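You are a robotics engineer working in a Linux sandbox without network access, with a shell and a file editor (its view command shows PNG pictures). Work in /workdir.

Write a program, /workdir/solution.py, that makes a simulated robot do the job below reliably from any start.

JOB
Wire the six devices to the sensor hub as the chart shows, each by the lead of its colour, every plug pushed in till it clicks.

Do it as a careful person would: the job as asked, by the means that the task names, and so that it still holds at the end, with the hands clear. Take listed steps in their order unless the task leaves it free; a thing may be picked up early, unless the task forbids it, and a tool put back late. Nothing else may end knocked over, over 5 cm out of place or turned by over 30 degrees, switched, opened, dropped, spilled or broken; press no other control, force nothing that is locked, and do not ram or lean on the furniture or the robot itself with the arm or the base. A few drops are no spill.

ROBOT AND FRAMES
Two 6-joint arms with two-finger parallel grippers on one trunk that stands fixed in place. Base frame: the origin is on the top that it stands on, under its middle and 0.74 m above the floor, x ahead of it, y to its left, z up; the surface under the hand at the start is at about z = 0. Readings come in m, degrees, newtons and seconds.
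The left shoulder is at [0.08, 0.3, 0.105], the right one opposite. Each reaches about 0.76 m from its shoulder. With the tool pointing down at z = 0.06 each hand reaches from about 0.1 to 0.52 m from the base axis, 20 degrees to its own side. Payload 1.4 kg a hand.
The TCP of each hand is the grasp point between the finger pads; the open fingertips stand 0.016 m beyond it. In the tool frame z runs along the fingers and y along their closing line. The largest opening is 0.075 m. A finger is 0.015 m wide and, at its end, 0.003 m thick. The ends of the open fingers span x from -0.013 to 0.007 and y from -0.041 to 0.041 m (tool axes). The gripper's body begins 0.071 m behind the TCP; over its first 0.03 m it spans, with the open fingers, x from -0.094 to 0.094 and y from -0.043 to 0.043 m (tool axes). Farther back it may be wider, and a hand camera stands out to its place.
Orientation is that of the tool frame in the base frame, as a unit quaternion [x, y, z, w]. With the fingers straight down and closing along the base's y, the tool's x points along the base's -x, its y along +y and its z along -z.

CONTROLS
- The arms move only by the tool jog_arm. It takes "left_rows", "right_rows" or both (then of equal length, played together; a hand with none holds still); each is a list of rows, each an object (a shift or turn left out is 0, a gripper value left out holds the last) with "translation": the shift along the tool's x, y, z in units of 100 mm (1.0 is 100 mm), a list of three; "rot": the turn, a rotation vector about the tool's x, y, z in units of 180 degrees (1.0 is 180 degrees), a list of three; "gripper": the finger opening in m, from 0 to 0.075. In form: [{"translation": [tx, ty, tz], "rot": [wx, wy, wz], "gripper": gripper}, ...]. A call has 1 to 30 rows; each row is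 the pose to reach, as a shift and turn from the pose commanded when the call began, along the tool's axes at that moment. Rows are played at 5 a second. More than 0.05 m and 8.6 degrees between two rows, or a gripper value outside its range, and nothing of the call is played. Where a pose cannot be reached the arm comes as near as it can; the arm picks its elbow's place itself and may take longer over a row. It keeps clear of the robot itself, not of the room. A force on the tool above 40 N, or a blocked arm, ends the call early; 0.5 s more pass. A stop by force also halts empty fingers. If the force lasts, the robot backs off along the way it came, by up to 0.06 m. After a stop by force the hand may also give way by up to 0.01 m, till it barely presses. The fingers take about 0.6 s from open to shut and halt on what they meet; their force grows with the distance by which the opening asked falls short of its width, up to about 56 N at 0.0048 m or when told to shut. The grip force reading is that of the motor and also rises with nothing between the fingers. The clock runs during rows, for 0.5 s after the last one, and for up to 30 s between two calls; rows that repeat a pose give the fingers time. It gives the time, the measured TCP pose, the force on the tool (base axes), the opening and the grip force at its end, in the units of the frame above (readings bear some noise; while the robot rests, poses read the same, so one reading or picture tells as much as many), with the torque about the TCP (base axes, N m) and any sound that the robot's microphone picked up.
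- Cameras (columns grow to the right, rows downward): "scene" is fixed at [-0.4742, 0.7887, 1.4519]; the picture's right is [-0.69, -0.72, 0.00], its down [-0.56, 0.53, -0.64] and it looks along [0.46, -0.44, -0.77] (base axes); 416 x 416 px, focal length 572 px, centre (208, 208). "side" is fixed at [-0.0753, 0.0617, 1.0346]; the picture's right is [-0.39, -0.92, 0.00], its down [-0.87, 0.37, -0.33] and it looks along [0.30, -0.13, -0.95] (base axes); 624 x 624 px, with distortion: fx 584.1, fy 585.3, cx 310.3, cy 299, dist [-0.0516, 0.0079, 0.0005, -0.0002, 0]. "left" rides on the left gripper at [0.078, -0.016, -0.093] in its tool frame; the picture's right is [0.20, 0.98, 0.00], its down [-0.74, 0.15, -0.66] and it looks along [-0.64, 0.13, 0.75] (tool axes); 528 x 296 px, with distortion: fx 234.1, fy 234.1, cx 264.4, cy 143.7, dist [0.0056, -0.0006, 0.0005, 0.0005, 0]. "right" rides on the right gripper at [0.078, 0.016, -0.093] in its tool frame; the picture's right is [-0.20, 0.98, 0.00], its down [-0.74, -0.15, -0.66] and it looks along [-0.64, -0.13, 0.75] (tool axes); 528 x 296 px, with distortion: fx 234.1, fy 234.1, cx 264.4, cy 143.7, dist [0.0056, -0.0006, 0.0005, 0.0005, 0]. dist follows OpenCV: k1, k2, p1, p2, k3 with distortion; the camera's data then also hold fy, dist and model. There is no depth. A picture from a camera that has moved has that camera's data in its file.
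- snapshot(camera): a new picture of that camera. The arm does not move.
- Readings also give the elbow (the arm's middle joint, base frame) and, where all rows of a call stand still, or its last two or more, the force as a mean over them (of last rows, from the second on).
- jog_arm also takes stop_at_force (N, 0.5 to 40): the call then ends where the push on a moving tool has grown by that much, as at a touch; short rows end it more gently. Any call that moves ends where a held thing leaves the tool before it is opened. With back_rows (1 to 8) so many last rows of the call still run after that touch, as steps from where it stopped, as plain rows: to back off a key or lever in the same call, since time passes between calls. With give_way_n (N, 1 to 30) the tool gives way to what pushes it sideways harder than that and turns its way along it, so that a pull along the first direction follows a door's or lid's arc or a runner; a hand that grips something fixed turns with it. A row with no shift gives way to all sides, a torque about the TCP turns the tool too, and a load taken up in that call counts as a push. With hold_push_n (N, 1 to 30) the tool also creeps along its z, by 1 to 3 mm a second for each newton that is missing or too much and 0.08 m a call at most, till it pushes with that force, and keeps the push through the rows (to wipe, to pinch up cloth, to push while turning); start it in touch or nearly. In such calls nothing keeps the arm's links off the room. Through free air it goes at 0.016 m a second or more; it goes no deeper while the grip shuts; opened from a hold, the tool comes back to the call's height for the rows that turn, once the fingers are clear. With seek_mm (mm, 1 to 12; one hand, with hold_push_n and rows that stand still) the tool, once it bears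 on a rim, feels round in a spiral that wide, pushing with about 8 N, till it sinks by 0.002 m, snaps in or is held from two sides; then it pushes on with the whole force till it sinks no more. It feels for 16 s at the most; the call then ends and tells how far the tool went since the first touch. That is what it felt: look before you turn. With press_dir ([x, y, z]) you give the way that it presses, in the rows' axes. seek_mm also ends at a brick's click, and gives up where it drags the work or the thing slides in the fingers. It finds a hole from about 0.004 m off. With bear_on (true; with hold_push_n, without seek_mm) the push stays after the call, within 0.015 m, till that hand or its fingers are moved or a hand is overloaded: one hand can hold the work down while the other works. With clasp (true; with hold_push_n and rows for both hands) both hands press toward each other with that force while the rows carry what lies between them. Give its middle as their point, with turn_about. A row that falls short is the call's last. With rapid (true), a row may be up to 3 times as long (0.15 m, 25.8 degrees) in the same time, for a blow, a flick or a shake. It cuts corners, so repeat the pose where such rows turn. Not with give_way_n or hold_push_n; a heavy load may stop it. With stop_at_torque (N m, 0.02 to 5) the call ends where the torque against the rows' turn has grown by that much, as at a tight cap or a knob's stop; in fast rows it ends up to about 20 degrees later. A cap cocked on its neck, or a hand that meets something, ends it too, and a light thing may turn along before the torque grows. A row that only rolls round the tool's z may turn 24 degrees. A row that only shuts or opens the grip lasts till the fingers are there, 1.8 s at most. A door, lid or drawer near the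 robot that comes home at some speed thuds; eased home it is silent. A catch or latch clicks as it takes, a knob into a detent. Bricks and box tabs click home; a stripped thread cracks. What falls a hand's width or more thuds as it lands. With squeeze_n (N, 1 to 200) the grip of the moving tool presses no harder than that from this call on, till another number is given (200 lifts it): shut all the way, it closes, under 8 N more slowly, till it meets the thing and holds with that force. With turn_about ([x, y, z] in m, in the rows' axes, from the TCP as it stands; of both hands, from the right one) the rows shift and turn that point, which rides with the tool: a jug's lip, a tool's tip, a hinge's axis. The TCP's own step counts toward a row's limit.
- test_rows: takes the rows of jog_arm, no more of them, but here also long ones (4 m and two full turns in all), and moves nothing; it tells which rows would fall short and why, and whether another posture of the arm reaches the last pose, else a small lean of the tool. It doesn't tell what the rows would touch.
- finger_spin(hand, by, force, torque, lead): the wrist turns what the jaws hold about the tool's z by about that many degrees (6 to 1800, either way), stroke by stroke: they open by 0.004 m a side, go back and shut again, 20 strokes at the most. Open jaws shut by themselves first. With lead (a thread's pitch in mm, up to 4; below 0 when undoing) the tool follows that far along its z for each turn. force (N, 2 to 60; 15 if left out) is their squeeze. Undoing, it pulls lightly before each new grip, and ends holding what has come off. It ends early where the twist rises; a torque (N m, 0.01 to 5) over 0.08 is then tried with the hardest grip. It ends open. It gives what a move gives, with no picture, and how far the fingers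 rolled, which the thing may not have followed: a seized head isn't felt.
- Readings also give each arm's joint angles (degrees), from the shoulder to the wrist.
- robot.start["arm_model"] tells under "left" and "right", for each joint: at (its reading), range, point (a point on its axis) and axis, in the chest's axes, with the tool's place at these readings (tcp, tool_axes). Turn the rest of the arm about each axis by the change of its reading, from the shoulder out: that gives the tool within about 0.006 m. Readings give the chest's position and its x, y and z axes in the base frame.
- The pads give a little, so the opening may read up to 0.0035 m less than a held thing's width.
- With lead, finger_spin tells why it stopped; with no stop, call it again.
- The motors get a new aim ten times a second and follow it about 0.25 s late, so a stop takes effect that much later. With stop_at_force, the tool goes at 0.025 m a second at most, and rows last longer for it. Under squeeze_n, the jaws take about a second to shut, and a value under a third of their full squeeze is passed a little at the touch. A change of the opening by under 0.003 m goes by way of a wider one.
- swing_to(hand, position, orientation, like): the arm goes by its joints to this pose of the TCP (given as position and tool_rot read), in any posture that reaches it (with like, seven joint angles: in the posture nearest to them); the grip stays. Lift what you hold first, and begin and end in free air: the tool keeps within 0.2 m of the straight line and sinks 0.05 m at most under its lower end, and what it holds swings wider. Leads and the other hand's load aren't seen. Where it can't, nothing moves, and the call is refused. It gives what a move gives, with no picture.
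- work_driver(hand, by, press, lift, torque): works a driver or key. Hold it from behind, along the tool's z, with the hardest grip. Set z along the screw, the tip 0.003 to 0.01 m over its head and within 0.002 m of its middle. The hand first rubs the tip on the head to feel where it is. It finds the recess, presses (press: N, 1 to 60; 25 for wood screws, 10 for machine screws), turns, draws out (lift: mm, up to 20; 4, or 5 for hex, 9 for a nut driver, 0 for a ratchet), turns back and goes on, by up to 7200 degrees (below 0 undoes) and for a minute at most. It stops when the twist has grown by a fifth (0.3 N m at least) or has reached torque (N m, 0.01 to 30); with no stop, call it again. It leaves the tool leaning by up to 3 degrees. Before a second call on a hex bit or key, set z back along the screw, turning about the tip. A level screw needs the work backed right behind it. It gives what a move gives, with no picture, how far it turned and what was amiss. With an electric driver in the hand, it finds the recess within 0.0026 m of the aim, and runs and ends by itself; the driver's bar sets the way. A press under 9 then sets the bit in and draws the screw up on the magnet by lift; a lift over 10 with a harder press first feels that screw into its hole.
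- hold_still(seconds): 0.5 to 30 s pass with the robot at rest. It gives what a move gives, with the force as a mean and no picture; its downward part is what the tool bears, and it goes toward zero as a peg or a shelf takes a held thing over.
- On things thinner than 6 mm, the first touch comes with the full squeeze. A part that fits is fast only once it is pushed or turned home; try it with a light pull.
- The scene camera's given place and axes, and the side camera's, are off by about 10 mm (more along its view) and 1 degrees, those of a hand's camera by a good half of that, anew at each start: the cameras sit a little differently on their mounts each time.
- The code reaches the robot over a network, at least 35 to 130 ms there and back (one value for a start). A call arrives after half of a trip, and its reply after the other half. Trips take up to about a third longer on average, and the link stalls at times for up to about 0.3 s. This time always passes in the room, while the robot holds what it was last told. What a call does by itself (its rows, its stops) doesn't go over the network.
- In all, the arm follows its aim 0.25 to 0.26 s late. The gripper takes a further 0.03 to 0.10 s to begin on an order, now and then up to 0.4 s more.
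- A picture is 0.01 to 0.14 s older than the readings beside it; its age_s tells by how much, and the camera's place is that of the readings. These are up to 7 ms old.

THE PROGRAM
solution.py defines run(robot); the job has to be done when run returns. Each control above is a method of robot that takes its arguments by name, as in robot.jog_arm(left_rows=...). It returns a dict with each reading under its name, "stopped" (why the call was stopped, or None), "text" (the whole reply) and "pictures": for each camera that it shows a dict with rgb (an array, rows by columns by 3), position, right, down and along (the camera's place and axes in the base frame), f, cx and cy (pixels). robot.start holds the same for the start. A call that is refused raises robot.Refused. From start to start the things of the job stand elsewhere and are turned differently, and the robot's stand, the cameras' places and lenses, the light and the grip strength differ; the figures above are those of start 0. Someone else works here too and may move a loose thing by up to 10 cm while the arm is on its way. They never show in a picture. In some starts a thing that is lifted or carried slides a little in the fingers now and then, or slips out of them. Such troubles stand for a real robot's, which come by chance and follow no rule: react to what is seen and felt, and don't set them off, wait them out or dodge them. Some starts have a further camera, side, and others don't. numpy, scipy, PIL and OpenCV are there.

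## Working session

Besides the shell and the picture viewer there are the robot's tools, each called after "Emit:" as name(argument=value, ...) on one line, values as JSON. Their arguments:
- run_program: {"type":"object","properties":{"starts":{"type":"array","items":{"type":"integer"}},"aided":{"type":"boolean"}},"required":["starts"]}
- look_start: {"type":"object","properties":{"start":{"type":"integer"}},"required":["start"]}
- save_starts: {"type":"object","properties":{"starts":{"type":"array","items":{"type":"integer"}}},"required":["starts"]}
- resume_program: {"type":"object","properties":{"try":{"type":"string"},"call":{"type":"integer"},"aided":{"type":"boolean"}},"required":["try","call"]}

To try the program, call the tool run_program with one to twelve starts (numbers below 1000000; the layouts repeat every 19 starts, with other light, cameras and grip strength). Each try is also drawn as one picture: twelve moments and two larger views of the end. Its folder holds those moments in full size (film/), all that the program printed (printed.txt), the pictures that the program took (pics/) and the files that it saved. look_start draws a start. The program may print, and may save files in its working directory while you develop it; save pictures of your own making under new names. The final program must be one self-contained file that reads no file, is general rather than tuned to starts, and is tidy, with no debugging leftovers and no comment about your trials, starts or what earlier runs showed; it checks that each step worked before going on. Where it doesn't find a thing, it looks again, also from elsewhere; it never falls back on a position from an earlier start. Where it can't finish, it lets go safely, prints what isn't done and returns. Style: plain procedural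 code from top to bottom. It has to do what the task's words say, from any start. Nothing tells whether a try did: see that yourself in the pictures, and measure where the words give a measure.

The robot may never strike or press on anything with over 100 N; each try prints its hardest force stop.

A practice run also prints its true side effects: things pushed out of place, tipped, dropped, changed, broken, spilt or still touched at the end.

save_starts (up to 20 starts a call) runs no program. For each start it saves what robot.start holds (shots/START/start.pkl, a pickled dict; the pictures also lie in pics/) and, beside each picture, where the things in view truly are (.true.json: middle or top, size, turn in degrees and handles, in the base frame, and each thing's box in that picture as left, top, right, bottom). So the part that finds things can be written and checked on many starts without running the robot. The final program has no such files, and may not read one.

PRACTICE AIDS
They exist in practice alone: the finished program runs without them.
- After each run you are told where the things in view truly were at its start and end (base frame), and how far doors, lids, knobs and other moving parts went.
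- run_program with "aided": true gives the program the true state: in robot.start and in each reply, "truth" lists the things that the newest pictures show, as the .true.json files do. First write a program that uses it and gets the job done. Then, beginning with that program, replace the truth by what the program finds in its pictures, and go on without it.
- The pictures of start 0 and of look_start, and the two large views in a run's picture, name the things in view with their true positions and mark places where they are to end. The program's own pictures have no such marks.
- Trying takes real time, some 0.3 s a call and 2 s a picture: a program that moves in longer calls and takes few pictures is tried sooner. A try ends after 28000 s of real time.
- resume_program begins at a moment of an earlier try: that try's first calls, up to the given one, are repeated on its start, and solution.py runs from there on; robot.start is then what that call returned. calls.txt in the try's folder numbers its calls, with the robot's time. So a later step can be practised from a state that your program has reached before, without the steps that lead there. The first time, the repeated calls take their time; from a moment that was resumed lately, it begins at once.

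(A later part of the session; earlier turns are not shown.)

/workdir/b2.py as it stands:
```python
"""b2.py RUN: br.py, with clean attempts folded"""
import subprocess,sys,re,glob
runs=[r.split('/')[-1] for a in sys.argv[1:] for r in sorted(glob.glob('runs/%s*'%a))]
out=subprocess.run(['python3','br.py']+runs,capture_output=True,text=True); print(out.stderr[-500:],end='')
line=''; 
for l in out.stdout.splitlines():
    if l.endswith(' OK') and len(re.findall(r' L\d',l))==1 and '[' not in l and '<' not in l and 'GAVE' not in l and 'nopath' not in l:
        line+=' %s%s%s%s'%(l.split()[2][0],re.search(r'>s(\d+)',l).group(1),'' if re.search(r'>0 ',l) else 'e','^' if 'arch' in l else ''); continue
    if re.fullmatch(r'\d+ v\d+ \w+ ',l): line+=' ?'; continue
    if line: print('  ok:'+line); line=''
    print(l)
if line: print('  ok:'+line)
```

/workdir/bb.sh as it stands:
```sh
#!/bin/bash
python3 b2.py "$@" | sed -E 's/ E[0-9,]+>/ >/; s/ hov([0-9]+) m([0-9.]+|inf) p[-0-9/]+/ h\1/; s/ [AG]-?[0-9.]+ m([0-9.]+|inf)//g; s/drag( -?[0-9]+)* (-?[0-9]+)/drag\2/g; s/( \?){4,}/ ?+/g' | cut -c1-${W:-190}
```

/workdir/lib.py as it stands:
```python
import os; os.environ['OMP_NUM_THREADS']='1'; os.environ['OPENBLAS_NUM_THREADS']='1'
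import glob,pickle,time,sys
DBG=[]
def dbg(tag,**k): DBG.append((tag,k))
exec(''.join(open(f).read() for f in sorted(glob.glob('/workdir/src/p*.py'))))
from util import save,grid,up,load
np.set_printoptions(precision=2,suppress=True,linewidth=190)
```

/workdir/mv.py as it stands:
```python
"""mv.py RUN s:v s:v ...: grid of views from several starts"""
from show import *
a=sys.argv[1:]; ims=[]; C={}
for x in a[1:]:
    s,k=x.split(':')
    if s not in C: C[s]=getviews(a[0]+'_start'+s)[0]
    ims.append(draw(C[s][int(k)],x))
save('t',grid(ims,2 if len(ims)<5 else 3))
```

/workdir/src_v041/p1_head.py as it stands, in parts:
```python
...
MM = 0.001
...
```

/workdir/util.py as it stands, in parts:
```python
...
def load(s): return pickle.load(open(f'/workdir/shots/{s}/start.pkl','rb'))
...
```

Emit:
run_program(starts=[78,97,116,76,95,80,64,65,68,71,74,75], aided=true)

```text
start 78: the program ran to its end; ended at 1255 s after 1003 calls; force stops 1, the hardest at 40 N; side effects: none; picture: runs/041_start78/film.png
truly, at the start (base frame, m): grey lead middle [0.229, 0.125, 0.003]; grey plug middle [0.331, 0.201, 0.007], turned -68.0 degrees; grey plug middle [0.355, 0.142, 0.007], turned -68.0 degrees; yellow lead middle [0.231, -0.026, 0.004]; yellow plug middle [0.336, 0.046, 0.007], turned -68.0 degrees; yellow plug middle [0.357, -0.015, 0.007], turned -70.0 degrees; orange lead middle [0.25, 0.3, 0.003]; orange plug middle [0.373, 0.333, 0.007], turned -89.0 degrees; orange plug middle [0.373, 0.269, 0.007], turned -89.0 degrees; blue lead middle [0.256, -0.175, 0.003]; blue plug middle [0.38, -0.201, 0.007], turned -116.0 degrees; blue plug middle [0.351, -0.258, 0.007], turned -116.0 degrees; green lead middle [0.296, -0.382, 0.003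]; green plug middle [0.409, -0.324, 0.007], turned -77.0 degrees; green plug middle [0.423, -0.387, 0.007], turned -77.0 degrees; purple lead middle [0.284, -0.093, 0.004]
truly, at the end (base frame, m): grey lead middle [0.368, 0.179, 0.033]; grey plug middle [0.455, 0.025, 0.035], turned 90.0 degrees; grey plug middle [0.455, 0.337, 0.035], turned -90.0 degrees; yellow lead middle [0.354, 0.153, 0.025]; yellow plug middle [0.455, 0.067, 0.035], turned -90.0 degrees; yellow plug middle [0.455, 0.247, 0.035], turned -90.0 degrees; orange lead middle [0.354, 0.056, 0.023]; orange plug middle [0.455, -0.059, 0.035], turned -90.0 degrees; orange plug middle [0.455, 0.157, 0.035], turned -90.0 degrees; blue lead middle [0.352, -0.137, 0.023]; blue plug middle [0.455, -0.233, 0.035], turned 90.0 degrees; blue plug middle [0.455, -0.017, 0.034], turned -90.0 degrees; green lead middle [0.357, -0.23, 0.025]; green plug middle [0.455, -0.323, 0.035], turned -90.0 degrees; green plug middle [0.455, -0.143, 0.035], turned -90.0 degrees; purple lead middle [0.364, -0.253, 0.018]
filled 12 clock 1254.5

start 97: the program ran to its end; ended at 1165 s after 1033 calls; force stops 0; side effects: none; picture: runs/041_start97/film.png
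truly, at the start (base frame, m): grey lead middle [0.229, 0.125, 0.003]; grey plug middle [0.331, 0.201, 0.007], turned -68.0 degrees; grey plug middle [0.355, 0.142, 0.007], turned -68.0 degrees; yellow lead middle [0.231, -0.026, 0.004]; yellow plug middle [0.336, 0.046, 0.007], turned -68.0 degrees; yellow plug middle [0.357, -0.015, 0.007], turned -70.0 degrees; orange lead middle [0.25, 0.3, 0.003]; orange plug middle [0.373, 0.333, 0.007], turned -89.0 degrees; orange plug middle [0.373, 0.269, 0.007], turned -89.0 degrees; blue lead middle [0.256, -0.175, 0.003]; blue plug middle [0.38, -0.201, 0.007], turned -116.0 degrees; blue plug middle [0.351, -0.258, 0.007], turned -116.0 degrees; green lead middle [0.296, -0.382, 0.003]; green plug middle [0.409, -0.324, 0.007], turned -77.0 degrees; green plug middle [0.423, -0.387, 0.007], turned -77.0 degrees; purple lead middle [0.284, -0.093, 0.004]
truly, at the end (base frame, m): grey lead middle [0.366, 0.174, 0.022]; grey plug middle [0.455, 0.337, 0.035], turned -90.0 degrees; grey plug middle [0.455, 0.025, 0.035], turned -90.0 degrees; yellow lead middle [0.341, 0.164, 0.018]; yellow plug middle [0.455, 0.247, 0.035], turned -90.0 degrees; yellow plug middle [0.455, 0.067, 0.035], turned -90.0 degrees; orange lead middle [0.371, 0.057, 0.021]; orange plug middle [0.455, -0.059, 0.035], turned -91.0 degrees; orange plug middle [0.455, 0.157, 0.035], turned -90.0 degrees; blue lead middle [0.345, -0.126, 0.015]; blue plug middle [0.455, -0.017, 0.035], turned -91.0 degrees; blue plug middle [0.455, -0.233, 0.035], turned -90.0 degrees; green lead middle [0.339, -0.232, 0.016]; green plug middle [0.454, -0.143, 0.034], turned -91.0 degrees; green plug middle [0.455, -0.323, 0.034], turned -90.0 degrees; purple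 lead middle [0.364, -0.257, 0.022]
filled 12 clock 1165.1

start 116: the program ran to its end; ended at 1118 s after 921 calls; force stops 0; side effects: none; picture: runs/041_start116/film.png
truly, at the start (base frame, m): grey lead middle [0.229, 0.125, 0.003]; grey plug middle [0.331, 0.201, 0.007], turned -68.0 degrees; grey plug middle [0.355, 0.142, 0.007], turned -68.0 degrees; yellow lead middle [0.231, -0.026, 0.004]; yellow plug middle [0.336, 0.046, 0.007], turned -68.0 degrees; yellow plug middle [0.357, -0.015, 0.007], turned -70.0 degrees; orange lead middle [0.25, 0.3, 0.003]; orange plug middle [0.373, 0.333, 0.007], turned -89.0 degrees; orange plug middle [0.373, 0.269, 0.007], turned -89.0 degrees; blue lead middle [0.256, -0.175, 0.003]; blue plug middle [0.38, -0.201, 0.007], turned -116.0 degrees; blue plug middle [0.351, -0.258, 0.007], turned -116.0 degrees; green lead middle [0.296, -0.382, 0.003]; green plug middle [0.409, -0.324, 0.007], turned -77.0 degrees; green plug middle [0.423, -0.387, 0.007], turned -77.0 degrees; purple lead middle [0.284, -0.093, 0.004]
truly, at the end (base frame, m): grey lead middle [0.366, 0.18, 0.021]; grey plug middle [0.455, 0.337, 0.035], turned -89.0 degrees; grey plug middle [0.455, 0.025, 0.035], turned -90.0 degrees; yellow lead middle [0.34, 0.16, 0.016]; yellow plug middle [0.455, 0.247, 0.034], turned -90.0 degrees; yellow plug middle [0.455, 0.067, 0.035], turned -90.0 degrees; orange lead middle [0.343, 0.049, 0.018]; orange plug middle [0.455, 0.157, 0.035], turned -90.0 degrees; orange plug middle [0.454, -0.059, 0.034], turned -90.0 degrees; blue lead middle [0.346, -0.127, 0.015]; blue plug middle [0.455, -0.017, 0.035], turned -90.0 degrees; blue plug middle [0.455, -0.233, 0.035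], turned -90.0 degrees; green lead middle [0.358, -0.233, 0.018]; green plug middle [0.455, -0.323, 0.035], turned -90.0 degrees; green plug middle [0.455, -0.143, 0.035], turned -90.0 degrees; purple lead middle [0.364, -0.257, 0.021]
filled 12 clock 1118.4

start 76: the program ran to its end; ended at 2301 s after 2019 calls; force stops 2, the hardest at 60 N; side effects: sw grey lead a is still touched; sw grey lead is still touched; picture: runs/041_start76/film.png
truly, at the start (base frame, m): grey lead middle [0.224, 0.185, 0.003]; grey plug middle [0.345, 0.223, 0.007], turned -88.0 degrees; grey plug middle [0.348, 0.159, 0.007], turned -88.0 degrees; yellow lead middle [0.211, 0.069, 0.004]; yellow plug middle [0.337, 0.093, 0.007], turned -95.0 degrees; yellow plug middle [0.329, 0.024, 0.007], turned -91.0 degrees; orange lead middle [0.22, 0.319, 0.003]; orange plug middle [0.334, 0.373, 0.007], turned -79.0 degrees; orange plug middle [0.347, 0.31, 0.007], turned -79.0 degrees; blue lead middle [0.197, -0.149, 0.003]; blue plug middle [0.317, -0.186, 0.007], turned -122.0 degrees; blue plug middle [0.284, -0.241, 0.007], turned -122.0 degrees; green lead middle [0.213, -0.401, 0.003]; green plug middle [0.318, -0.33, 0.007], turned -70.0 degrees; green plug middle [0.339, -0.39, 0.007], turned -70.0 degrees; purple lead middle [0.259, 0.001, 0.003]
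truly, at the end (base frame, m): grey lead middle [0.359, 0.217, 0.053]; grey plug middle [0.39, 0.076, 0.03], turned -94.0 degrees; grey plug middle [0.403, 0.386, 0.035], turned -88.0 degrees; yellow lead middle [0.363, 0.201, 0.053]; yellow plug middle [0.403, 0.117, 0.034], turned -92.0 degrees; yellow plug middle [0.404, 0.297, 0.034], turned -91.0 degrees; orange lead middle [0.346, 0.109, 0.039]; orange plug middle [0.401, -0.008, 0.035], turned -92.0 degrees; orange plug middle [0.401, 0.206, 0.035], turned -87.0 degrees; blue lead middle [0.308, -0.077, 0.026]; blue plug middle [0.405, -0.182, 0.035], turned -92.0 degrees; blue plug middle [0.405, 0.033, 0.035], turned -89.0 degrees; green lead middle [0.307, -0.182, 0.019]; green plug middle [0.405, -0.273, 0.035], turned -91.0 degrees; green plug middle [0.404, -0.093, 0.034], turned -89.0 degrees; purple lead middle [0.316, -0.203, 0.025]
dev limit
filled 11 clock 2301.4

start 95: the program ran to its end; ended at 1107 s after 953 calls; force stops 2, the hardest at 42 N; side effects: none; picture: runs/041_start95/film.png
truly, at the start (base frame, m): grey lead middle [0.224, 0.185, 0.003]; grey plug middle [0.345, 0.223, 0.007], turned -88.0 degrees; grey plug middle [0.348, 0.159, 0.007], turned -88.0 degrees; yellow lead middle [0.211, 0.069, 0.004]; yellow plug middle [0.337, 0.093, 0.007], turned -95.0 degrees; yellow plug middle [0.329, 0.024, 0.007], turned -91.0 degrees; orange lead middle [0.22, 0.319, 0.003]; orange plug middle [0.334, 0.373, 0.007], turned -79.0 degrees; orange plug middle [0.347, 0.31, 0.007], turned -79.0 degrees; blue lead middle [0.197, -0.149, 0.003]; blue plug middle [0.317, -0.186, 0.007], turned -122.0 degrees; blue plug middle [0.284, -0.241, 0.007], turned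 -122.0 degrees; green lead middle [0.213, -0.401, 0.003]; green plug middle [0.318, -0.33, 0.007], turned -70.0 degrees; green plug middle [0.339, -0.39, 0.007], turned -70.0 degrees; purple lead middle [0.259, 0.001, 0.003]
truly, at the end (base frame, m): grey lead middle [0.326, 0.221, 0.024]; grey plug middle [0.405, 0.387, 0.035], turned -90.0 degrees; grey plug middle [0.405, 0.075, 0.035], turned -90.0 degrees; yellow lead middle [0.312, 0.208, 0.02]; yellow plug middle [0.405, 0.117, 0.035], turned -90.0 degrees; yellow plug middle [0.405, 0.297, 0.035], turned -91.0 degrees; orange lead middle [0.302, 0.118, 0.027]; orange plug middle [0.404, -0.009, 0.034], turned -90.0 degrees; orange plug middle [0.405, 0.207, 0.035], turned -90.0 degrees; blue lead middle [0.295, -0.076, 0.015]; blue plug middle [0.404, 0.033, 0.034], turned -89.0 degrees; blue plug middle [0.405, -0.183, 0.035], turned -90.0 degrees; green lead middle [0.308, -0.184, 0.018]; green plug middle [0.405, -0.273, 0.035], turned -91.0 degrees; green plug middle [0.405, -0.093, 0.035], turned -90.0 degrees; purple lead middle [0.323, -0.203, 0.029]
filled 12 clock 1107.0

start 80: the program ran to its end; ended at 1399 s after 1193 calls; force stops 0; side effects: none; picture: runs/041_start80/film.png
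truly, at the start (base frame, m): grey lead middle [0.282, 0.135, 0.003]; grey plug middle [0.385, 0.208, 0.007], turned -70.0 degrees; grey plug middle [0.407, 0.148, 0.007], turned -70.0 degrees; yellow lead middle [0.24, -0.044, 0.003]; yellow plug middle [0.341, 0.031, 0.007], turned -66.0 degrees; yellow plug middle [0.366, -0.025, 0.007], turned -68.0 degrees; orange lead middle [0.274, 0.36, 0.003]; orange plug middle [0.394, 0.32, 0.007], turned -123.0 degrees; orange plug middle [0.36, 0.266, 0.007], turned -123.0 degrees; blue lead middle [0.259, -0.155, 0.005]; blue plug middle [0.385, -0.179, 0.007], turned -115.0 degrees; blue plug middle [0.355, -0.236, 0.007], turned -113.0 degrees; green lead middle [0.202, -0.344, 0.003]; green plug middle [0.323, -0.305, 0.007], turned -87.0 degrees; green plug middle [0.326, -0.369, 0.007], turned -87.0 degrees; purple lead middle [0.251, -0.079, 0.005]
truly, at the end (base frame, m): grey lead middle [0.365, 0.175, 0.023]; grey plug middle [0.455, 0.337, 0.035], turned -90.0 degrees; grey plug middle [0.455, 0.025, 0.035], turned -90.0 degrees; yellow lead middle [0.342, 0.169, 0.018]; yellow plug middle [0.455, 0.247, 0.035], turned -90.0 degrees; yellow plug middle [0.455, 0.067, 0.035], turned -90.0 degrees; orange lead middle [0.374, 0.065, 0.024]; orange plug middle [0.455, -0.059, 0.035], turned -90.0 degrees; orange plug middle [0.455, 0.157, 0.035], turned -90.0 degrees; blue lead middle [0.363, -0.123, 0.018]; blue plug middle [0.455, -0.233, 0.035], turned -91.0 degrees; blue plug middle [0.455, -0.017, 0.034], turned -90.0 degrees; green lead middle [0.34, -0.233, 0.017]; green plug middle [0.455, -0.143, 0.034], turned -90.0 degrees; green plug middle [0.455, -0.323, 0.035], turned -90.0 degrees; purple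 lead middle [0.369, -0.256, 0.022]
filled 12 clock 1399.0

start 64: the program ran to its end; ended at 887 s after 751 calls; force stops 0; side effects: none; picture: runs/041_start64/film.png
truly, at the start (base frame, m): grey lead middle [0.195, 0.132, 0.005]; grey plug middle [0.286, 0.227, 0.007], turned -57.0 degrees; grey plug middle [0.315, 0.16, 0.011], turned -60.0 degrees; yellow lead middle [0.286, 0.125, 0.003]; yellow plug middle [0.411, 0.139, 0.007], turned -97.0 degrees; yellow plug middle [0.403, 0.076, 0.007], turned -98.0 degrees; orange lead middle [0.27, 0.362, 0.003]; orange plug middle [0.396, 0.374, 0.007], turned -99.0 degrees; orange plug middle [0.387, 0.311, 0.007], turned -99.0 degrees; blue lead middle [0.226, -0.191, 0.003]; blue plug middle [0.347, -0.156, 0.007], turned -89.0 degrees; blue plug middle [0.349, -0.22, 0.007], turned -89.0 degrees; green lead middle [0.276, -0.32, 0.003]; green plug middle [0.402, -0.308, 0.007], turned -99.0 degrees; green plug middle [0.392, -0.371, 0.007], turned -99.0 degrees; purple lead middle [0.266, -0.053, 0.003]
truly, at the end (base frame, m): grey lead middle [0.365, 0.226, 0.022]; grey plug middle [0.455, 0.387, 0.035], turned -90.0 degrees; grey plug middle [0.455, 0.075, 0.035], turned -91.0 degrees; yellow lead middle [0.362, 0.201, 0.021]; yellow plug middle [0.455, 0.117, 0.035], turned -90.0 degrees; yellow plug middle [0.455, 0.297, 0.035], turned -90.0 degrees; orange lead middle [0.352, 0.113, 0.032]; orange plug middle [0.455, -0.009, 0.035], turned -90.0 degrees; orange plug middle [0.455, 0.207, 0.034], turned -90.0 degrees; blue lead middle [0.357, -0.077, 0.026]; blue plug middle [0.455, -0.183, 0.035], turned -90.0 degrees; blue plug middle [0.455, 0.033, 0.034], turned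 -90.0 degrees; green lead middle [0.357, -0.183, 0.02]; green plug middle [0.455, -0.273, 0.035], turned -90.0 degrees; green plug middle [0.455, -0.093, 0.035], turned -90.0 degrees; purple lead middle [0.37, -0.204, 0.026]
filled 12 clock 886.7

start 65: the program ran to its end; ended at 1304 s after 1077 calls; force stops 1, the hardest at 40 N; side effects: none; picture: runs/041_start65/film.png
truly, at the start (base frame, m): grey lead middle [0.19, 0.064, 0.004]; grey plug middle [0.282, 0.151, 0.007], turned -60.0 degrees; grey plug middle [0.313, 0.095, 0.007], turned -63.0 degrees; yellow lead middle [0.29, 0.042, 0.003]; yellow plug middle [0.412, 0.073, 0.007], turned -91.0 degrees; yellow plug middle [0.412, 0.009, 0.007], turned -91.0 degrees; orange lead middle [0.234, 0.338, 0.003]; orange plug middle [0.359, 0.316, 0.007], turned -114.0 degrees; orange plug middle [0.332, 0.258, 0.007], turned -114.0 degrees; blue lead middle [0.265, -0.192, 0.004]; blue plug middle [0.391, -0.184, 0.008], turned -98.0 degrees; blue plug middle [0.379, -0.245, 0.007], turned -101.0 degrees; green lead middle [0.203, -0.311, 0.003]; green plug middle [0.33, -0.313, 0.007], turned -106.0 degrees; green plug middle [0.312, -0.375, 0.007], turned -106.0 degrees; purple lead middle [0.299, -0.145, 0.004]
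truly, at the end (base frame, m): grey lead middle [0.367, 0.172, 0.021]; grey plug middle [0.455, 0.337, 0.035], turned -89.0 degrees; grey plug middle [0.455, 0.025, 0.035], turned -90.0 degrees; yellow lead middle [0.358, 0.156, 0.018]; yellow plug middle [0.455, 0.067, 0.035], turned -90.0 degrees; yellow plug middle [0.455, 0.247, 0.034], turned -89.0 degrees; orange lead middle [0.371, 0.056, 0.021]; orange plug middle [0.455, -0.059, 0.034], turned -91.0 degrees; orange plug middle [0.455, 0.157, 0.035], turned -90.0 degrees; blue lead middle [0.346, -0.124, 0.016]; blue plug middle [0.455, -0.017, 0.034], turned -90.0 degrees; blue plug middle [0.455, -0.233, 0.035], turned -91.0 degrees; green lead middle [0.359, -0.236, 0.025]; green plug middle [0.451, -0.323, 0.035], turned 90.0 degrees; green plug middle [0.455, -0.143, 0.035], turned -95.0 degrees; purple lead middle [0.365, -0.256, 0.02]
filled 12 clock 1304.2

start 68: the program ran to its end; ended at 1508 s after 1249 calls; force stops 0; side effects: none; picture: runs/041_start68/film.png
truly, at the start (base frame, m): grey lead middle [0.252, 0.242, 0.003]; grey plug middle [0.374, 0.277, 0.007], turned -89.0 degrees; grey plug middle [0.376, 0.213, 0.007], turned -89.0 degrees; yellow lead middle [0.209, 0.124, 0.003]; yellow plug middle [0.334, 0.146, 0.007], turned -95.0 degrees; yellow plug middle [0.329, 0.082, 0.007], turned -95.0 degrees; orange lead middle [0.239, 0.347, 0.003]; orange plug middle [0.358, 0.391, 0.007], turned -84.0 degrees; orange plug middle [0.364, 0.328, 0.007], turned -84.0 degrees; blue lead middle [0.281, -0.182, 0.003]; blue plug middle [0.383, -0.107, 0.007], turned -68.0 degrees; blue plug middle [0.406, -0.166, 0.007], turned -68.0 degrees; green lead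 middle [0.277, -0.343, 0.003]; green plug middle [0.377, -0.265, 0.007], turned -67.0 degrees; green plug middle [0.402, -0.324, 0.007], turned -67.0 degrees; purple lead middle [0.229, 0.027, 0.003]
truly, at the end (base frame, m): grey lead middle [0.392, 0.277, 0.036]; grey plug middle [0.454, 0.129, 0.035], turned -100.0 degrees; grey plug middle [0.455, 0.437, 0.035], turned -89.0 degrees; yellow lead middle [0.386, 0.229, 0.024]; yellow plug middle [0.454, 0.167, 0.034], turned -91.0 degrees; yellow plug middle [0.454, 0.344, 0.035], turned -81.0 degrees; orange lead middle [0.371, 0.158, 0.035]; orange plug middle [0.455, 0.041, 0.035], turned -90.0 degrees; orange plug middle [0.455, 0.257, 0.034], turned -90.0 degrees; blue lead middle [0.361, -0.052, 0.021]; blue plug middle [0.455, 0.083, 0.035], turned -90.0 degrees; blue plug middle [0.455, -0.133, 0.034], turned 97.0 degrees; green lead middle [0.374, -0.136, 0.014]; green plug middle [0.455, -0.223, 0.035], turned -90.0 degrees; green plug middle [0.455, -0.043, 0.035], turned -90.0 degrees; purple lead middle [0.364, -0.154, 0.02]
filled 12 clock 1507.7

start 71: the program ran to its end; ended at 1028 s after 853 calls; force stops 0; side effects: none; picture: runs/041_start71/film.png
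truly, at the start (base frame, m): grey lead middle [0.294, 0.209, 0.003]; grey plug middle [0.385, 0.299, 0.007], turned -57.0 degrees; grey plug middle [0.412, 0.245, 0.007], turned -59.0 degrees; yellow lead middle [0.237, 0.137, 0.005]; yellow plug middle [0.358, 0.147, 0.007], turned -100.0 degrees; yellow plug middle [0.358, 0.085, 0.007], turned -102.0 degrees; orange lead middle [0.259, 0.458, 0.003]; orange plug middle [0.376, 0.411, 0.007], turned -127.0 degrees; orange plug middle [0.338, 0.359, 0.007], turned -127.0 degrees; blue lead middle [0.293, -0.136, 0.004]; blue plug middle [0.418, -0.115, 0.007], turned -95.0 degrees; blue plug middle [0.412, -0.178, 0.007], turned -96.0 degrees; green lead middle [0.193, -0.123, 0.003]; green plug middle [0.319, -0.139, 0.007], turned -112.0 degrees; green plug middle [0.294, -0.199, 0.007], turned -112.0 degrees; purple lead middle [0.278, -0.027, 0.003]
truly, at the end (base frame, m): grey lead middle [0.39, 0.282, 0.025]; grey plug middle [0.455, 0.437, 0.035], turned -90.0 degrees; grey plug middle [0.455, 0.125, 0.035], turned -90.0 degrees; yellow lead middle [0.365, 0.26, 0.024]; yellow plug middle [0.455, 0.167, 0.035], turned -90.0 degrees; yellow plug middle [0.455, 0.347, 0.034], turned -90.0 degrees; orange lead middle [0.352, 0.165, 0.027]; orange plug middle [0.455, 0.041, 0.035], turned -90.0 degrees; orange plug middle [0.455, 0.257, 0.034], turned -90.0 degrees; blue lead middle [0.344, -0.023, 0.017]; blue plug middle [0.455, 0.083, 0.035], turned -90.0 degrees; blue plug middle [0.455, -0.133, 0.034], turned -91.0 degrees; green lead middle [0.34, -0.132, 0.015]; green plug middle [0.455, -0.043, 0.035], turned -90.0 degrees; green plug middle [0.455, -0.223, 0.034], turned -90.0 degrees; purple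 lead middle [0.366, -0.156, 0.02]
filled 12 clock 1027.8

start 74: the program ran to its end; ended at 1236 s after 1039 calls; force stops 0; side effects: none; picture: runs/041_start74/film.png
truly, at the start (base frame, m): grey lead middle [0.255, 0.142, 0.004]; grey plug middle [0.369, 0.201, 0.007], turned -76.0 degrees; grey plug middle [0.379, 0.138, 0.007], turned -80.0 degrees; yellow lead middle [0.277, 0.08, 0.004]; yellow plug middle [0.403, 0.051, 0.007], turned -115.0 degrees; yellow plug middle [0.369, -0.002, 0.007], turned -117.0 degrees; orange lead middle [0.294, 0.324, 0.003]; orange plug middle [0.413, 0.369, 0.007], turned -83.0 degrees; orange plug middle [0.42, 0.306, 0.007], turned -83.0 degrees; blue lead middle [0.24, -0.259, 0.003]; blue plug middle [0.342, -0.184, 0.007], turned -68.0 degrees; blue plug middle [0.365, -0.244, 0.007], turned -68.0 degrees; green lead middle [0.298, -0.364, 0.003]; green plug middle [0.423, -0.343, 0.007], turned -95.0 degrees; green plug middle [0.418, -0.407, 0.007], turned -95.0 degrees; purple lead middle [0.292, -0.018, 0.003]
truly, at the end (base frame, m): grey lead middle [0.367, 0.181, 0.019]; grey plug middle [0.455, 0.337, 0.035], turned -90.0 degrees; grey plug middle [0.455, 0.025, 0.035], turned -90.0 degrees; yellow lead middle [0.339, 0.156, 0.017]; yellow plug middle [0.455, 0.247, 0.034], turned -91.0 degrees; yellow plug middle [0.455, 0.067, 0.035], turned -90.0 degrees; orange lead middle [0.355, 0.053, 0.027]; orange plug middle [0.455, -0.059, 0.035], turned -90.0 degrees; orange plug middle [0.455, 0.157, 0.035], turned -90.0 degrees; blue lead middle [0.345, -0.124, 0.015]; blue plug middle [0.455, -0.017, 0.034], turned -89.0 degrees; blue plug middle [0.455, -0.233, 0.035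], turned -90.0 degrees; green lead middle [0.381, -0.244, 0.025]; green plug middle [0.455, -0.323, 0.035], turned -90.0 degrees; green plug middle [0.455, -0.143, 0.035], turned -89.0 degrees; purple lead middle [0.379, -0.259, 0.026]
filled 12 clock 1236.3

start 75: the program ran to its end; ended at 2301 s after 1746 calls; force stops 1, the hardest at 53 N; side effects: none; picture: runs/041_start75/film.png
truly, at the start (base frame, m): grey lead middle [0.236, 0.155, 0.005]; grey plug middle [0.342, 0.231, 0.007], turned -68.0 degrees; grey plug middle [0.358, 0.168, 0.007], turned -66.0 degrees; yellow lead middle [0.26, 0.148, 0.005]; yellow plug middle [0.379, 0.096, 0.007], turned -125.0 degrees; yellow plug middle [0.333, 0.047, 0.007], turned -129.0 degrees; orange lead middle [0.298, 0.212, 0.004]; orange plug middle [0.404, 0.282, 0.007], turned -71.0 degrees; orange plug middle [0.424, 0.223, 0.007], turned -73.0 degrees; blue lead middle [0.251, -0.216, 0.004]; blue plug middle [0.345, -0.136, 0.007], turned -64.0 degrees; blue plug middle [0.377, -0.192, 0.007], turned -64.0 degrees; green lead middle [0.253, -0.309, 0.004]; green plug middle [0.379, -0.327, 0.007], turned -112.0 degrees; green plug middle [0.354, -0.385, 0.007], turned -112.0 degrees; purple lead middle [0.283, 0.003, 0.003]
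truly, at the end (base frame, m): grey lead middle [0.4, 0.29, 0.037]; grey plug middle [0.487, 0.346, 0.007], turned -77.0 degrees; grey plug middle [0.454, 0.386, 0.035], turned -88.0 degrees; yellow lead middle [0.359, 0.239, 0.031]; yellow plug middle [0.454, 0.297, 0.035], turned -91.0 degrees; yellow plug middle [0.45, 0.118, 0.035], turned -93.0 degrees; orange lead middle [0.377, 0.129, 0.033]; orange plug middle [0.452, 0.207, 0.033], turned 98.0 degrees; orange plug middle [0.454, -0.008, 0.035], turned -92.0 degrees; blue lead middle [0.345, -0.077, 0.014]; blue plug middle [0.455, 0.032, 0.035], turned -88.0 degrees; blue plug middle [0.455, -0.183, 0.035], turned -90.0 degrees; green lead middle [0.381, -0.167, 0.021]; green plug middle [0.454, -0.272, 0.034], turned 88.0 degrees; green plug middle [0.455, -0.094, 0.035], turned 92.0 degrees; purple lead middle [0.383, -0.205, 0.03]
dev limit
filled 11 clock 2300.8
```

```bash
cd /workdir; W=230 ./bb.sh 041_start76 041_start75 | cut -c1-230 | head -120
```

```text
== 041_start76  chart 0.28 0.97  plan y3 g4 o2 y1 p7 o6 g0 b9 b5 g10 p11 g8
  ok: y3 g4
130 v26 grey 361,224 y27 m0.04 >s0 l ASIDE h27 >0 down(312,243,9,0)
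  ok: o2
198 v34 yell 341,-9 y-24 m0.01 >s1 l h35 >-45 drag0 down(334,164,8,0)
232 v36 yell 333,180 y33 m0.02 >s1 l h37 >0 down(351,297,8,0)
266 v39 grey 351,267 y41 m0.03 >s0 l ASIDE h40 >-30 drag2 down(288,301,7,40)
  ok: ? ?
308 v43 yell 305,272 y48 m0.09 >s1 l h44 >26 down(352,251,7,0)
  ok: y1e^ p7 b9 b5^ g10
662 v71 gree 373,-423 y-19 m0.01 >s8 r h72 >0 L75:1/3/10 OK STRESS >s11 SWAP <pop> work7:-15True LIFT(-72,-52) L77:5/8/13 [779 F 49 N]/11 OK
  ok: p7
828 v83 oran 346,368 y46 m0.01 >s6 l h84 >0 arch6 L87:0/3/5 L89:4/7/14 OK
  ok: ? ?
932 v92 grey 187,163 y139 m0.09 >s0 r(0, 39) h93 >0 nopath[196, 166, 35] NOGRIP 25.5
  ok: ?+
977 v98 grey 200,174 y8 m0.13 >s0 l h99 >-17 drag1 REACH 37 NOGRIP 12.8 drag2
1000 v100 grey 206,192 y-5 m0.15 >s0 l(0, 5) h101 >-30 drag2 down(330,348,5,0)
1033 v102 grey 325,297 y-49 m0.11 >s0 l h103 >0 L106:1/10/15 [1066 blocked]/7 L108:9/13/16/17 [1092 blocked]/11 L109:11/14/17/17 down(352,382,8,0)
1129 v110 grey 357,375 y10 m0.22 >s0 l h111 >0 L114:9/16/18 [1158 blocked]/12 L116:12/15/17 L117:10/15/17/18 [1197 blocked]/13 L118:11/15/17/17 down(308,171,10,0)
1238 v119 grey 368,157 y129 m0.07 >s0 l(180, 39) h120 >0 down(223,1,8,65)
1281 v122 grey 252,60 y69 m0.10 >s0 r(0, 39) h123 >0 down(310,106,13,0)
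1327 v125 grey 310,76 y34 m0.23 >s0 l h126 >0 TUG11/16 down(289,-40,9,0) >s0 SWAP <pop> work4:-19True LIFT(86,66) TUG20/32 L129:0/3/10 [1430 blocked] GAVE/9 OK
  ok: ? ? ?
1456 v133 grey 239,189 y-21 m0.30 >s4 l(0, 5) h134 >-17 drag [1470 the held thing left the tool] 3 -0
1477 v135 grey 231,186 y-25 m0.13 >s4 l(0, 5) h136 >0 down(308,320,10,0)
  ok: ?
1514 v139 grey 286,291 y-14 m0.30 >s4 l(0, 5) h140 >0 down(287,444,8,0)
1545 v142 grey 266,394 y-19 m0.04 >s4 l h143 >0 L146:6/8/10 L148:5/7/10 L149:7/9/12 L150:5/7/10 L152:6/8/10 L153:6/8/10 down(315,146,10,0)
1692 v154 grey 298,164 y35 m0.09 >s4 l h155
1699 v156 grey 302,158 y39 m0.09 >s4 r h157 >s4 SWAP <pop> work0:-15True LIFT(373,373) TUG19/32 L159:4/8/15 OK
  ok: ? ?
1793 v162 grey 264,139 y37 m0.19 >s0 l h163 >0 down(311,322,7,0)
1830 v165 grey 360,295 y154 m0.22 >s0 l(180, 39) h166 >42 [1842 F 60 N] NOGRIP 25.2
1847 v167 grey 342,98 y-46 m0.30 >s0 l h168
1856 v169 grey 374,270 y-75 m0.30
1861 v170 grey 367,291 y108 m0.19 NO GRIP
1866 v171 grey 371,271 y32 m0.27
1869 v172 grey 371,270 y-82 m0.26
1872 v173 grey 369,274 y-78 m0.24
1878 v174 grey 368,290 y107 m0.20
1887 v175 grey 371,267 y-81 m0.08 >s0 l h176 >-45 NOGRIP 0.0 >s0 SWAP <pop> work4:-15True LIFT(87,67) TUG29/32 L178:1/5/13 OK
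  ok: ? ?
1991 v181 grey 290,236 y-59 m0.12 >s4 l h182 >0 L185:-3/6/12 [2032 blocked]/5 L187:5/9/12/14 [2056 blocked]/7 L188:0/8/12/13/14 down(312,133,9,0)
2096 v189 grey 317,115 y2 m0.13 >s4 l h190 >-45 drag1 down(313,171,9,0)
2126 v191 grey 297,107 y-171 m0.29 >s4 l(180, 20) h192 >42 [2131 the held thing left the tool] NOGRIP 3.9
2136 v193 grey 298,111 y168 m0.13 >s4 l(180, 20) h194 >-45 drag3 down(259,224,9,84)
2182 v195 grey 324,97 y-20 m0.10 >s4 l h196 >0 L199:7/16/21/23 [2217 blocked]/16 TUG5/6 TUG15/20 down(397,69,12,0)
2248 v200 grey 355,99 y7 m0.16 >s4 l h201 >0 L204:19/22/25/26 [2282 blocked]/21 L206:18/20
== 041_start75  chart 0.22 1.00  plan y3 g4 g0 o2 y1 p7 b9 b5 g10 g8 p11 o6
  ok: y3 o2 p7 b9
232 v36 purp 433,-1 y-9 m0.01 >s11 r ASIDE h37 >0 down(359,-246,10,0)
  ok: b5^ ? ? ? g10
401 v52 gree 320,-326 y-114 m0.04 >s8 r(0, 5) h53 >0 down(308,-366,10,0)
445 v55 purp 362,-223 y-63 m0.01 >s11 r h56 >0 down(376,-322,10,0)
482 v58 purp 379,-322 y-55 m0.01 >s11 r h59 >0 L62:3/8/13 [519 F 53 N]/9 L64:4/6/10/15 [542 blocked]/12 OK
552 v65 grey 357,240 y35 m0.03|386,173 y29 m0.03 >s4 l h66 >0 down(358,73,9,0)
  ok: g4 g0^
698 v78 oran 427,283 y10 m0.01 >s6 l ASIDE h79 >0 down(310,402,10,0)
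729 v81 yell 421,83 y-72 m0.02 >s1 l(0, 20) h82 >-45 drag8 NOGRIP 3.3 drag11
755 v83 yell 420,78 y-60 m0.20 >s1 l h84 >-17 drag7 TUG7/20 down(405,111,11,0)
791 v85 yell 405,114 y-56 m0.19 >s1 l h86 >-65 drag5 TUG6/19 down(384,133,11,0) >s1 SWAP <pop> work3:-15True LIFT(129,109) <pop> TUG27/32 L88:7/10/16 OK EMPTY4
922 v95 grey 411,97 y-60 m0.06 >s4 l ASIDE h96 >0 down(307,176,10,0)
  ok: y3
1000 v103 grey 339,85 y-34 m0.02 >s4 l h104 >0 L107:3/5/8 L109:8/10/16 OK
1061 v110 oran 426,368 y-11 m0.16 >s6 l h111 >-30 NOGRIP 0.0
1075 v112 oran 437,370 y-15 m0.10 >s6 l h113 >-45 NOGRIP 0.0
1089 v114 oran 439,367 y-15 m0.08 >s6 l h115 >-65 NOGRIP 0.0
1104 v116 oran 439,367 y-15 m0.08 >s6 l h117 >-45 NOGRIP 0.0
1118 v118 oran 436,356 y-17 m0.06 >s6 l h119 >-17 drag8 NOGRIP 5.4 drag2
1142 v120 oran 431,327 y-25 m0.02 >s6 l h121 >-17 drag9 NOGRIP 6.6 drag-0
1168 v122 oran 421,313 y-22 m0.03 >s6 l h123 >0 TUG5/15 down(415,320,8,0) >s6 SWAP <pop> work2:-19True LIFT(215,215) TUG21/32 L126:1/4/6 L128:1/5/10/15 OK
  ok: ? ?
1292 v131 oran 371,305 y32 m0.18 >s2 l h132 >-45 NOGRIP 0.0
1307 v133 oran 376,292 y35 m0.27 >s2 l h134 >0 <pop> L137:-1/1/4 L139:-1/1/4 L140:2/5/12 OK EMPTY0
  ok: ?+
1434 v155 grey 456,185 y8 m0.32 >s0 l h156
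  ok: ? ?
1446 v159 grey 370,156 y180 m0.24
  ok: ?+
1491 v168 grey 455,303 y105 m0.32
  ok: ?+
1546 v179 grey  >s0 l(180, 20) h180 >-17 drag4 TUG6/27 down(375,160,11,90)
  ok: ?
1585 v182 grey 454,321 y53 m0.11 >s0 l h183 >-65 NOGRIP 0.0
1601 v184 grey 455,324 y56 m0.12 >s0 l h185 >-65 NOGRIP 0.0
1618 v186 grey 454,324 y57 m0.11 >s0 l h187 >-65 NOGRIP 0.0 >s0 SWAP <pop> work4:-15True LIFT(84,85) TUG16/32 L189:3/7/15 OK
  ok: ? ? ?
1706 v193 grey 395,209 y152 m0.14 >s4 l(180, 39) h194
  ok: ? ?
1718 v197 grey 437,272 y49 m0.29
  ok: ?
1729 v199 grey 396,268 y-97 m0.26
  ok: ?+
1750 v204 grey 394,209 y148 m0.21
  ok: ?+
1820 v217 grey  >s4 l(180, 39) h218
  ok: ? ?
1834 v221 grey 430,330 y81 m0.25
  ok: ?+
1866 v228 grey 431,266 y88 m0.28
  ok: ?+
1936 v241 grey  NO GRIP
  ok: g8 ? ?
1992 v249 grey 428,320 y-93 m0.17 NO GRIP >s4 SWAP <pop> work0:-19True LIFT(374,374) TUG16/32 L251:0/3/9/14 OK
  ok: ?+
2078 v256 grey 363,84 y116 m0.24 >s0 l(180, 20) h257
  ok: ?+
2189 v280 grey  NOT FOUND >s0 SWAP <pop> work4:-15True LIFT(90,70) TUG19/32 L282:4/8/14/17 OK
  ok: ? ?
2268 v285 grey 395,213 y-141 m0.27 >s4 l(180, 39) h286 >-30 drag2 TUG7/28 down(393,223,9,-70)
```

```bash
cd /workdir && cat > t31.py <<'E'
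# lag profile of lifts
from show import *
import glob
for d in sorted(glob.glob('runs/%s_start*'%sys.argv[1])):
    log=pickle.load(open(d+'/log.pkl','rb'))[0]; cur=None; col=None
    for tag,t,c,k,tr in log:
        if tag=='choice': col=k['colour']
        if tag=='note' and str(k['s']).startswith('LIFT'): cur=[]; t0=t; snd=''
        elif cur is not None:
            if tag=='lag': cur.append(min(np.linalg.norm(k['lag']),np.linalg.norm(k['lag']-k['usual']))/MM)
            if tag=='reply' and 'heard' in k['extra']: snd+=' %s@%d'%(k['extra']['heard'],len(cur))
            if tag=='top' or (tag=='note' and str(k['s']).startswith('TUG')):
                print(d[9:],'%4.0f'%t0,col[:4],'ok ' if tag=='top' else 'TUG',' '.join('%d'%round(x) for x in cur),snd); cur=None
E
python3 t31.py 041
```

```text
start116  215 yell ok  1 3 3 3 4 3 4 2 3 2 4 4 4 4 5 4 5 6 6 6 4 6 5 8 5 7 6 5 6 6 7 6 
start116  351 purp ok  1 0 2 2 2 2 3 4 5 3 4 4 4 2 3 4 1 1 1 1 2 3 2 3 2 1 2 1 0 1 
start116  618 purp ok  3 2 2 2 2 1 2 3 2 2 2 2 3 4 3 3 2 4 2 4 5 5 5 5 5 3 5 6 4 5 4 4 
start116  745 oran ok  1 2 1 2 2 3 2 4 2 3 3 3 4 3 3 3 4 4 2 4 4 4 4 6 6 6 6 5 4 5 5 3 
start65  647 blue ok  2 2 1 1 1 2 1 2 1 2 2 2 2 3 2 2 4 2 4 3 3 4 3 5 5 3 4 4 5 4 4 3 
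start68  619 grey TUG 1 1 2 2 1 2 3 3 3 3 1 3 5 5 5 6 7 8 8 9 12 
start68  803 blue ok  1 1 1 3 3 2 1 1 1 1 2 3 3 1 1 3 2 2 1 3 1 2 1 2 2 4 3 4 5 4 6 4 
start71  706 blue ok  3 2 1 2 1 1 2 1 1 1 1 0 2 1 1 1 1 2 1 2 1 1 3 3 5 4 3 4 4 4 5 3 
start74  260 yell ok  2 2 2 2 2 2 1 2 2 2 2 2 4 6 4 4 4 5 4 3 2 5 5 6 6 7 5 5 5 5 5 5 
start74  631 purp ok  2 3 3 3 4 4 3 3 3 5 5 6 6 7 8 7 9 9 9 9 8 8 8 9 8 9 8 9 8 8 8 8 
start75  838 yell TUG 5 5 6 6 5 4 5 4 4 6 7 7 9 9 10 7 10 10 10 10 11 13 15 16 15 17 21  pop@6
start75 1204 oran TUG 1 2 1 3 2 3 1 3 4 1 2 1 2 1 4 5 7 9 12 14 18 
start75 1645 grey TUG 2 3 2 2 2 3 3 2 3 4 4 4 5 8 11 16 
start75 2008 grey TUG 1 1 2 3 3 4 3 5 6 8 7 8 8 9 14 22 
start75 2205 grey TUG 2 2 1 2 2 3 2 4 3 4 4 4 3 7 5 9 13 22 30 
start76  443 purp ok  2 2 2 2 3 3 2 2 3 2 3 3 3 4 3 3 4 3 3 4 4 4 4 2 3 3 5 4 3 5 
start76  719 purp ok  3 2 4 3 3 4 3 2 2 4 3 4 5 6 6 6 6 4 6 7 5 5 6 6 7 7 7 5 8 6 5 4 
start76 1381 grey TUG 2 2 2 2 2 3 4 5 3 3 6 4 5 8 7 11 12 11 14 18 
start76 1726 grey TUG 1 1 2 1 1 1 2 2 3 4 4 4 6 7 8 11 13 16 21 
start76 1918 grey TUG 1 1 1 1 1 2 2 4 3 3 2 3 4 5 5 7 6 7 8 8 9 12 11 13 11 14 16 18 24 
start78  302 purp ok  4 4 2 3 3 3 3 5 4 3 5 4 4 5 5 5 6 4 4 4 7 5 6 3 5 4 4 4 3 4 4 
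start78  448 blue ok  1 2 1 1 1 1 1 1 2 3 1 2 4 3 3 3 3 3 3 3 2 4 4 4 4 5 4 4 4 5 4 5 
start78  663 grey ok  1 1 2 2 2 2 2 2 1 2 2 2 3 3 3 2 2 2 3 4 4 3 5 4 4 3 3 4 4 2 3 3 
start80  188 yell ok  3 4 4 5 3 1 3 2 3 3 3 3 2 3 2 3 3 3 4 5 6 6 4 5 4 5 4 3 6 5 4 5 
start80  347 purp ok  4 3 4 3 2 2 2 2 2 2 1 1 2 0 2 2 2 3 2 2 3 3 0 3 2 4 3 3 2 1 2 3 3 3 2 
start80  417 blue ok  1 1 1 1 1 1 1 1 3 2 1 2 2 4 3 4 5 7 8 4 6 4 5 6 6 6 6 6 7 7 4 7 
start80  604 gree ok  2 1 1 1 1 1 2 2 2 2 1 2 3 4 4 4 5 5 5 6 8 7 6 6 7 6 7 7 7 8 9 8 
start95  361 purp ok  1 2 2 3 4 4 4 4 6 5 4 5 6 6 6 9 9 9 8 6 9 8 9 9 8 9 8 8 8 8 
start95  609 blue ok  1 2 2 1 1 2 1 2 2 1 2 1 1 3 3 2 4 3 4 4 5 5 5 8 8 9 8 7 7 7 5 7 
start97  195 yell ok  2 2 3 3 4 3 3 3 2 1 2 3 2 3 5 3 6 4 5 6 5 6 6 8 6 6 7 6 7 5 5 4 
start97  352 purp ok  4 3 2 2 3 2 3 4 3 4 2 4 1 1 2 3 2 2 3 4 2 1 1 2 2 1 4 1 3 3 1 3 2 3 3 2 
start97  569 gree ok  3 3 3 3 2 3 3 2 2 2 3 3 2 2 3 4 4 3 3 3 2 3 3 6 2 4 4 4 4 5 6 6 
start97  722 purp ok  4 3 3 3 4 5 3 3 2 1 2 2 3 3 2 3 3 2 0 4 4 2 4 3 6 2 3 6 6 6 5 4 
```

```bash
cd /workdir && W=200 ./bb.sh 041_start65 041_start68 041_start80 041_start78 | cut -c1-200 | sed -E 's/(work[0-9]+:16False ?){3,}/PRESS /g'
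```

```text
== 041_start65  chart 0.27 0.96  plan o2 y3 g4 g0 y1 p7 b9 b5 o6 g10 p11 g8
  ok: o2 y3
141 v26 yell 424,8 y3 m0.01 >s1 l ASIDE h27 >0 down(357,8,8,0)
  ok: g4
216 v34 purp 421,-128 y20 m0.01|398,-69 y21 m0.02 >s11 r ASIDE h35 >0 down(397,-385,8,0)
252 v37 blue 366,-302 y-0 m0.21 >s9 r h38 >42 NOGRIP 25.0
  ok: p7 o6^ g0 y1
488 v59 blue 368,-289 y-46 m0.13|364,-305 y-29 m0.14 >s9 r h60 >-65 drag1 down(395,-224,8,0)
530 v61 blue 387,-217 y3 m0.02 >s9 r h62 >-65 [539 F 40 N] drag2 down(332,-197,10,0)
560 v63 purp 407,-216 y-4 m0.01 >s11 r ASIDE h64 >0 down(358,-236,8,0)
587 v66 blue 288,-246 y-47 m0.07|300,-234 y-58 m0.08 >s9 r h67 >26 L70:6/8/15 OK STRESS >s5 SWAP <pop> work9:-19True LIFT(-236,-196) L72:-0/4/12 OK
712 v73 blue 352,-220 y-43 m0.01 >s9 r h74 >-30 drag1 down(398,-194,9,0)
753 v75 gree 308,-373 y-15 m0.06|312,-357 y-28 m0.07 >s10 r h76 >-30 drag1 down(395,-325,8,0)
  ok: g10
824 v82 gree 444,-337 y-22 m0.01 >s8 r h83 >-30 drag9 NOGRIP 2.1 drag11
  ok: p11^
912 v89 blue 439,-187 y-23 m0.01 >s9 r h90 >0 L93:0/3/5 L95:-0/3/4 L96:2/6/11/14 OK
986 v97 gree 444,-329 y-21 m0.24 >s8 r h98 >-45 drag13 NOGRIP 2.9 drag9
  ok: ? ?
1013 v101 gree 443,-320 y-22 m0.24 >s8 r h102 >-65 drag0 down(332,-441,11,0)
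1054 v103 gree 328,-446 y-58 m0.01 >s8 r h104 >0 L107:3/7/14 OK PRESS work2:16
== 041_start68  chart 0.23 0.97  plan y3 g4 o2 y1 p7 b9 b5 g10 g8 p11 o6 g0
  ok: y3 g4 o2
172 v31 yell 384,39 y-39 m0.01 >s1 l h32 >0 NOGRIP 24.8
186 v33 yell 384,39 y-39 m0.01 >s1 l h34 >-17 drag-1 down(307,105,11,0)
225 v35 yell 332,56 y-33 m0.01 >s1 l h36 >-17 drag2 down(357,90,10,0)
  ok: y1^ p7 o6^
450 v52 grey 450,292 y18 m0.17 >s0 l h53 >-45 drag3 down(348,372,7,0)
484 v54 grey 431,345 y-13 m0.08 >s0 l h55 >-45 NOGRIP 0.0
498 v56 grey 439,337 y-22 m0.12 >s0 l h57 >-65 NOGRIP 0.0
512 v58 grey 444,333 y-27 m0.19 >s0 l h59 >-45 drag9 NOGRIP 3.3 drag9
535 v60 grey 448,324 y-30 m0.10 >s0 l h61 >-65 NOGRIP 0.0
550 v62 grey 449,324 y-32 m0.08 >s0 l h63 >-65 NOGRIP 0.0
566 v64 grey 450,322 y-37 m0.09 >s0 l h65 >-65 NOGRIP 0.0
582 v66 grey 448,324 y-31 m0.10 >s0 l h67 >-45 drag13 NOGRIP 2.3 drag4 >s0 SWAP <pop> work4:-15True LIFT(142,123) TUG21/32 L69:3/7/11/16 OK
  ok: g4
727 v75 blue 400,-163 y22 m0.01 >s5 r ASIDE h76 >0 down(353,-181,10,0)
755 v78 blue 352,-113 y-1 m0.01|358,-182 y1 m0.01 >s9 r h79 >0 L82:-0/3/7/12 OK STRESS >s5 SWAP <pop> work9:-19True LIFT(-145,-125) L84:0/5/14 OK
866 v85 blue 375,-138 y-45 m0.02 >s9 l
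  ok: g10 g8^
1004 v96 purp 369,-116 y-43 m0.07 >s11 r h97 >-45 drag0 down(358,-249,11,0)
1045 v98 blue 355,-137 y-54 m0.08 >s9 r h99 >-45 drag-0 down(332,14,10,0)
1081 v100 blue 345,-6 y-17 m0.02 >s9 r h101 >26 down(303,-48,14,0)
1113 v103 blue 341,-53 y-44 m0.06 >s9 l h104 >0 down(396,-115,16,-22)
1149 v106 blue 394,-112 y-52 m0.02 >s9 l h107 >0 L110:3/6/9/11/12 L112:5/10/16 OK
1230 v113 purp 344,-183 y-36 m0.01 >s11 r h114 >-17 drag-1 down(332,-180,10,0)
1268 v115 purp 334,-186 y-24 m0.01 >s11 r h116 >0 L119:2/5/10/15 OK PRESS work
== 041_start80  chart 0.24 0.99  plan y3 g4 o2 y1 b9 b5 p7 g10 g8 p11 o6 g0
  ok: y3 g4
140 v26 oran 389,321 y-33 m0.01|355,267 y-33 m0.01 >s2 l h27 >0 L30:4/7/15 OK STRESS >s1 SWAP <pop> work3:-15True LIFT(84,85) L32:0/4/11/14 OK
  ok: y3 b9
335 v43 purp 383,-74 y-29 m0.01|355,-106 y-67 m0.01 >s11 r ASIDE h44 >0 LIFT(-67,-112) down(396,-422,9,0) STRESS >s5 SWAP <pop> work9:-15True LIFT(-240,-220) L47:3/7/15 OK
  ok: ? ?
492 v50 blue 262,-258 y-43 m0.09 >s9 r h51 >-30 NOGRIP 0.0
  ok: g10
545 v57 blue 262,-247 y-84 m0.07 >s9 l h58 >0 down(305,-88,11,0) STRESS >s8 SWAP <pop> work10:-15True LIFT(-320,-320) L61:3/6/13/16 OK
  ok: g10
718 v67 purp 378,-405 y-23 m0.01 >s11 r h68 >0 L71:-2/0/2 L73:-1/1/11 OK
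773 v74 purp 325,-156 y66 m0.08 >s7 r h75 >-45 drag0 TUG12/23 down(293,-190,9,0)
815 v76 purp 311,-178 y67 m0.04 >s7 r h77 >-17 drag10 NOGRIP 6.5 drag-1
  ok: o6^ g0 p7^
1028 v93 blue 290,-118 y-112 m0.02 >s9 l h94 >0 L97:4/7/11/14/15 L99:3/6/10/12/14 L100:4/7/11/13/14 down(266,-136,10,4)
1158 v101 blue 270,-143 y-37 m0.01 >s9 l h102 >0 L105:1/5/16 OK PRESS work2:16
== 041_start78  chart 0.18 0.99  plan y3 g4 o2 g0 y1 p7 b9 b5 o6 g10 g8 p11
  ok: y3 g4 o2 y1^
284 v36 purp 435,-63 y-56 m0.01 >s7 l h37 >0 LIFT(-53,-23) L40:-0/2/5 L42:4/8/15 OK
396 v43 blue 351,-260 y-27 m0.01|379,-202 y-28 m0.04 >s9 r h44 >0 L47:1/5/11/14 OK STRESS >s5 SWAP <pop> work9:-15True LIFT(-240,-240) L49:3/5/14 OK
519 v50 blue 333,-212 y-54 m0.03 >s9 r h51 >-45 drag0 down(398,-239,9,0)
566 v52 oran 384,337 y40 m0.01 >s6 l h53 >0 arch6 L56:3/8/16 OK STRESS >s0 SWAP <pop> work4:-15True LIFT(40,20) L58:-1/2/8/13 OK
  ok: g4 b9 g10 g8^
958 v79 purp 323,-173 y-53 m0.01 >s11 r h80 >-17 drag1 TUG7/24 down(307,-150,11,0)
995 v81 purp 325,-160 y-55 m0.03 >s11 r h82 >0 L85:4/7/12 [1036 F 40 N]/12 OK PRESS work3:16
```

```bash
cd /workdir && python3 mv.py 041 76:102 76:103 76:104 76:105 76:110 76:111 76:112 76:113 76:142 76:143 76:144 76:145 76:195 76:196 76:197
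```

```text
(no output)
```

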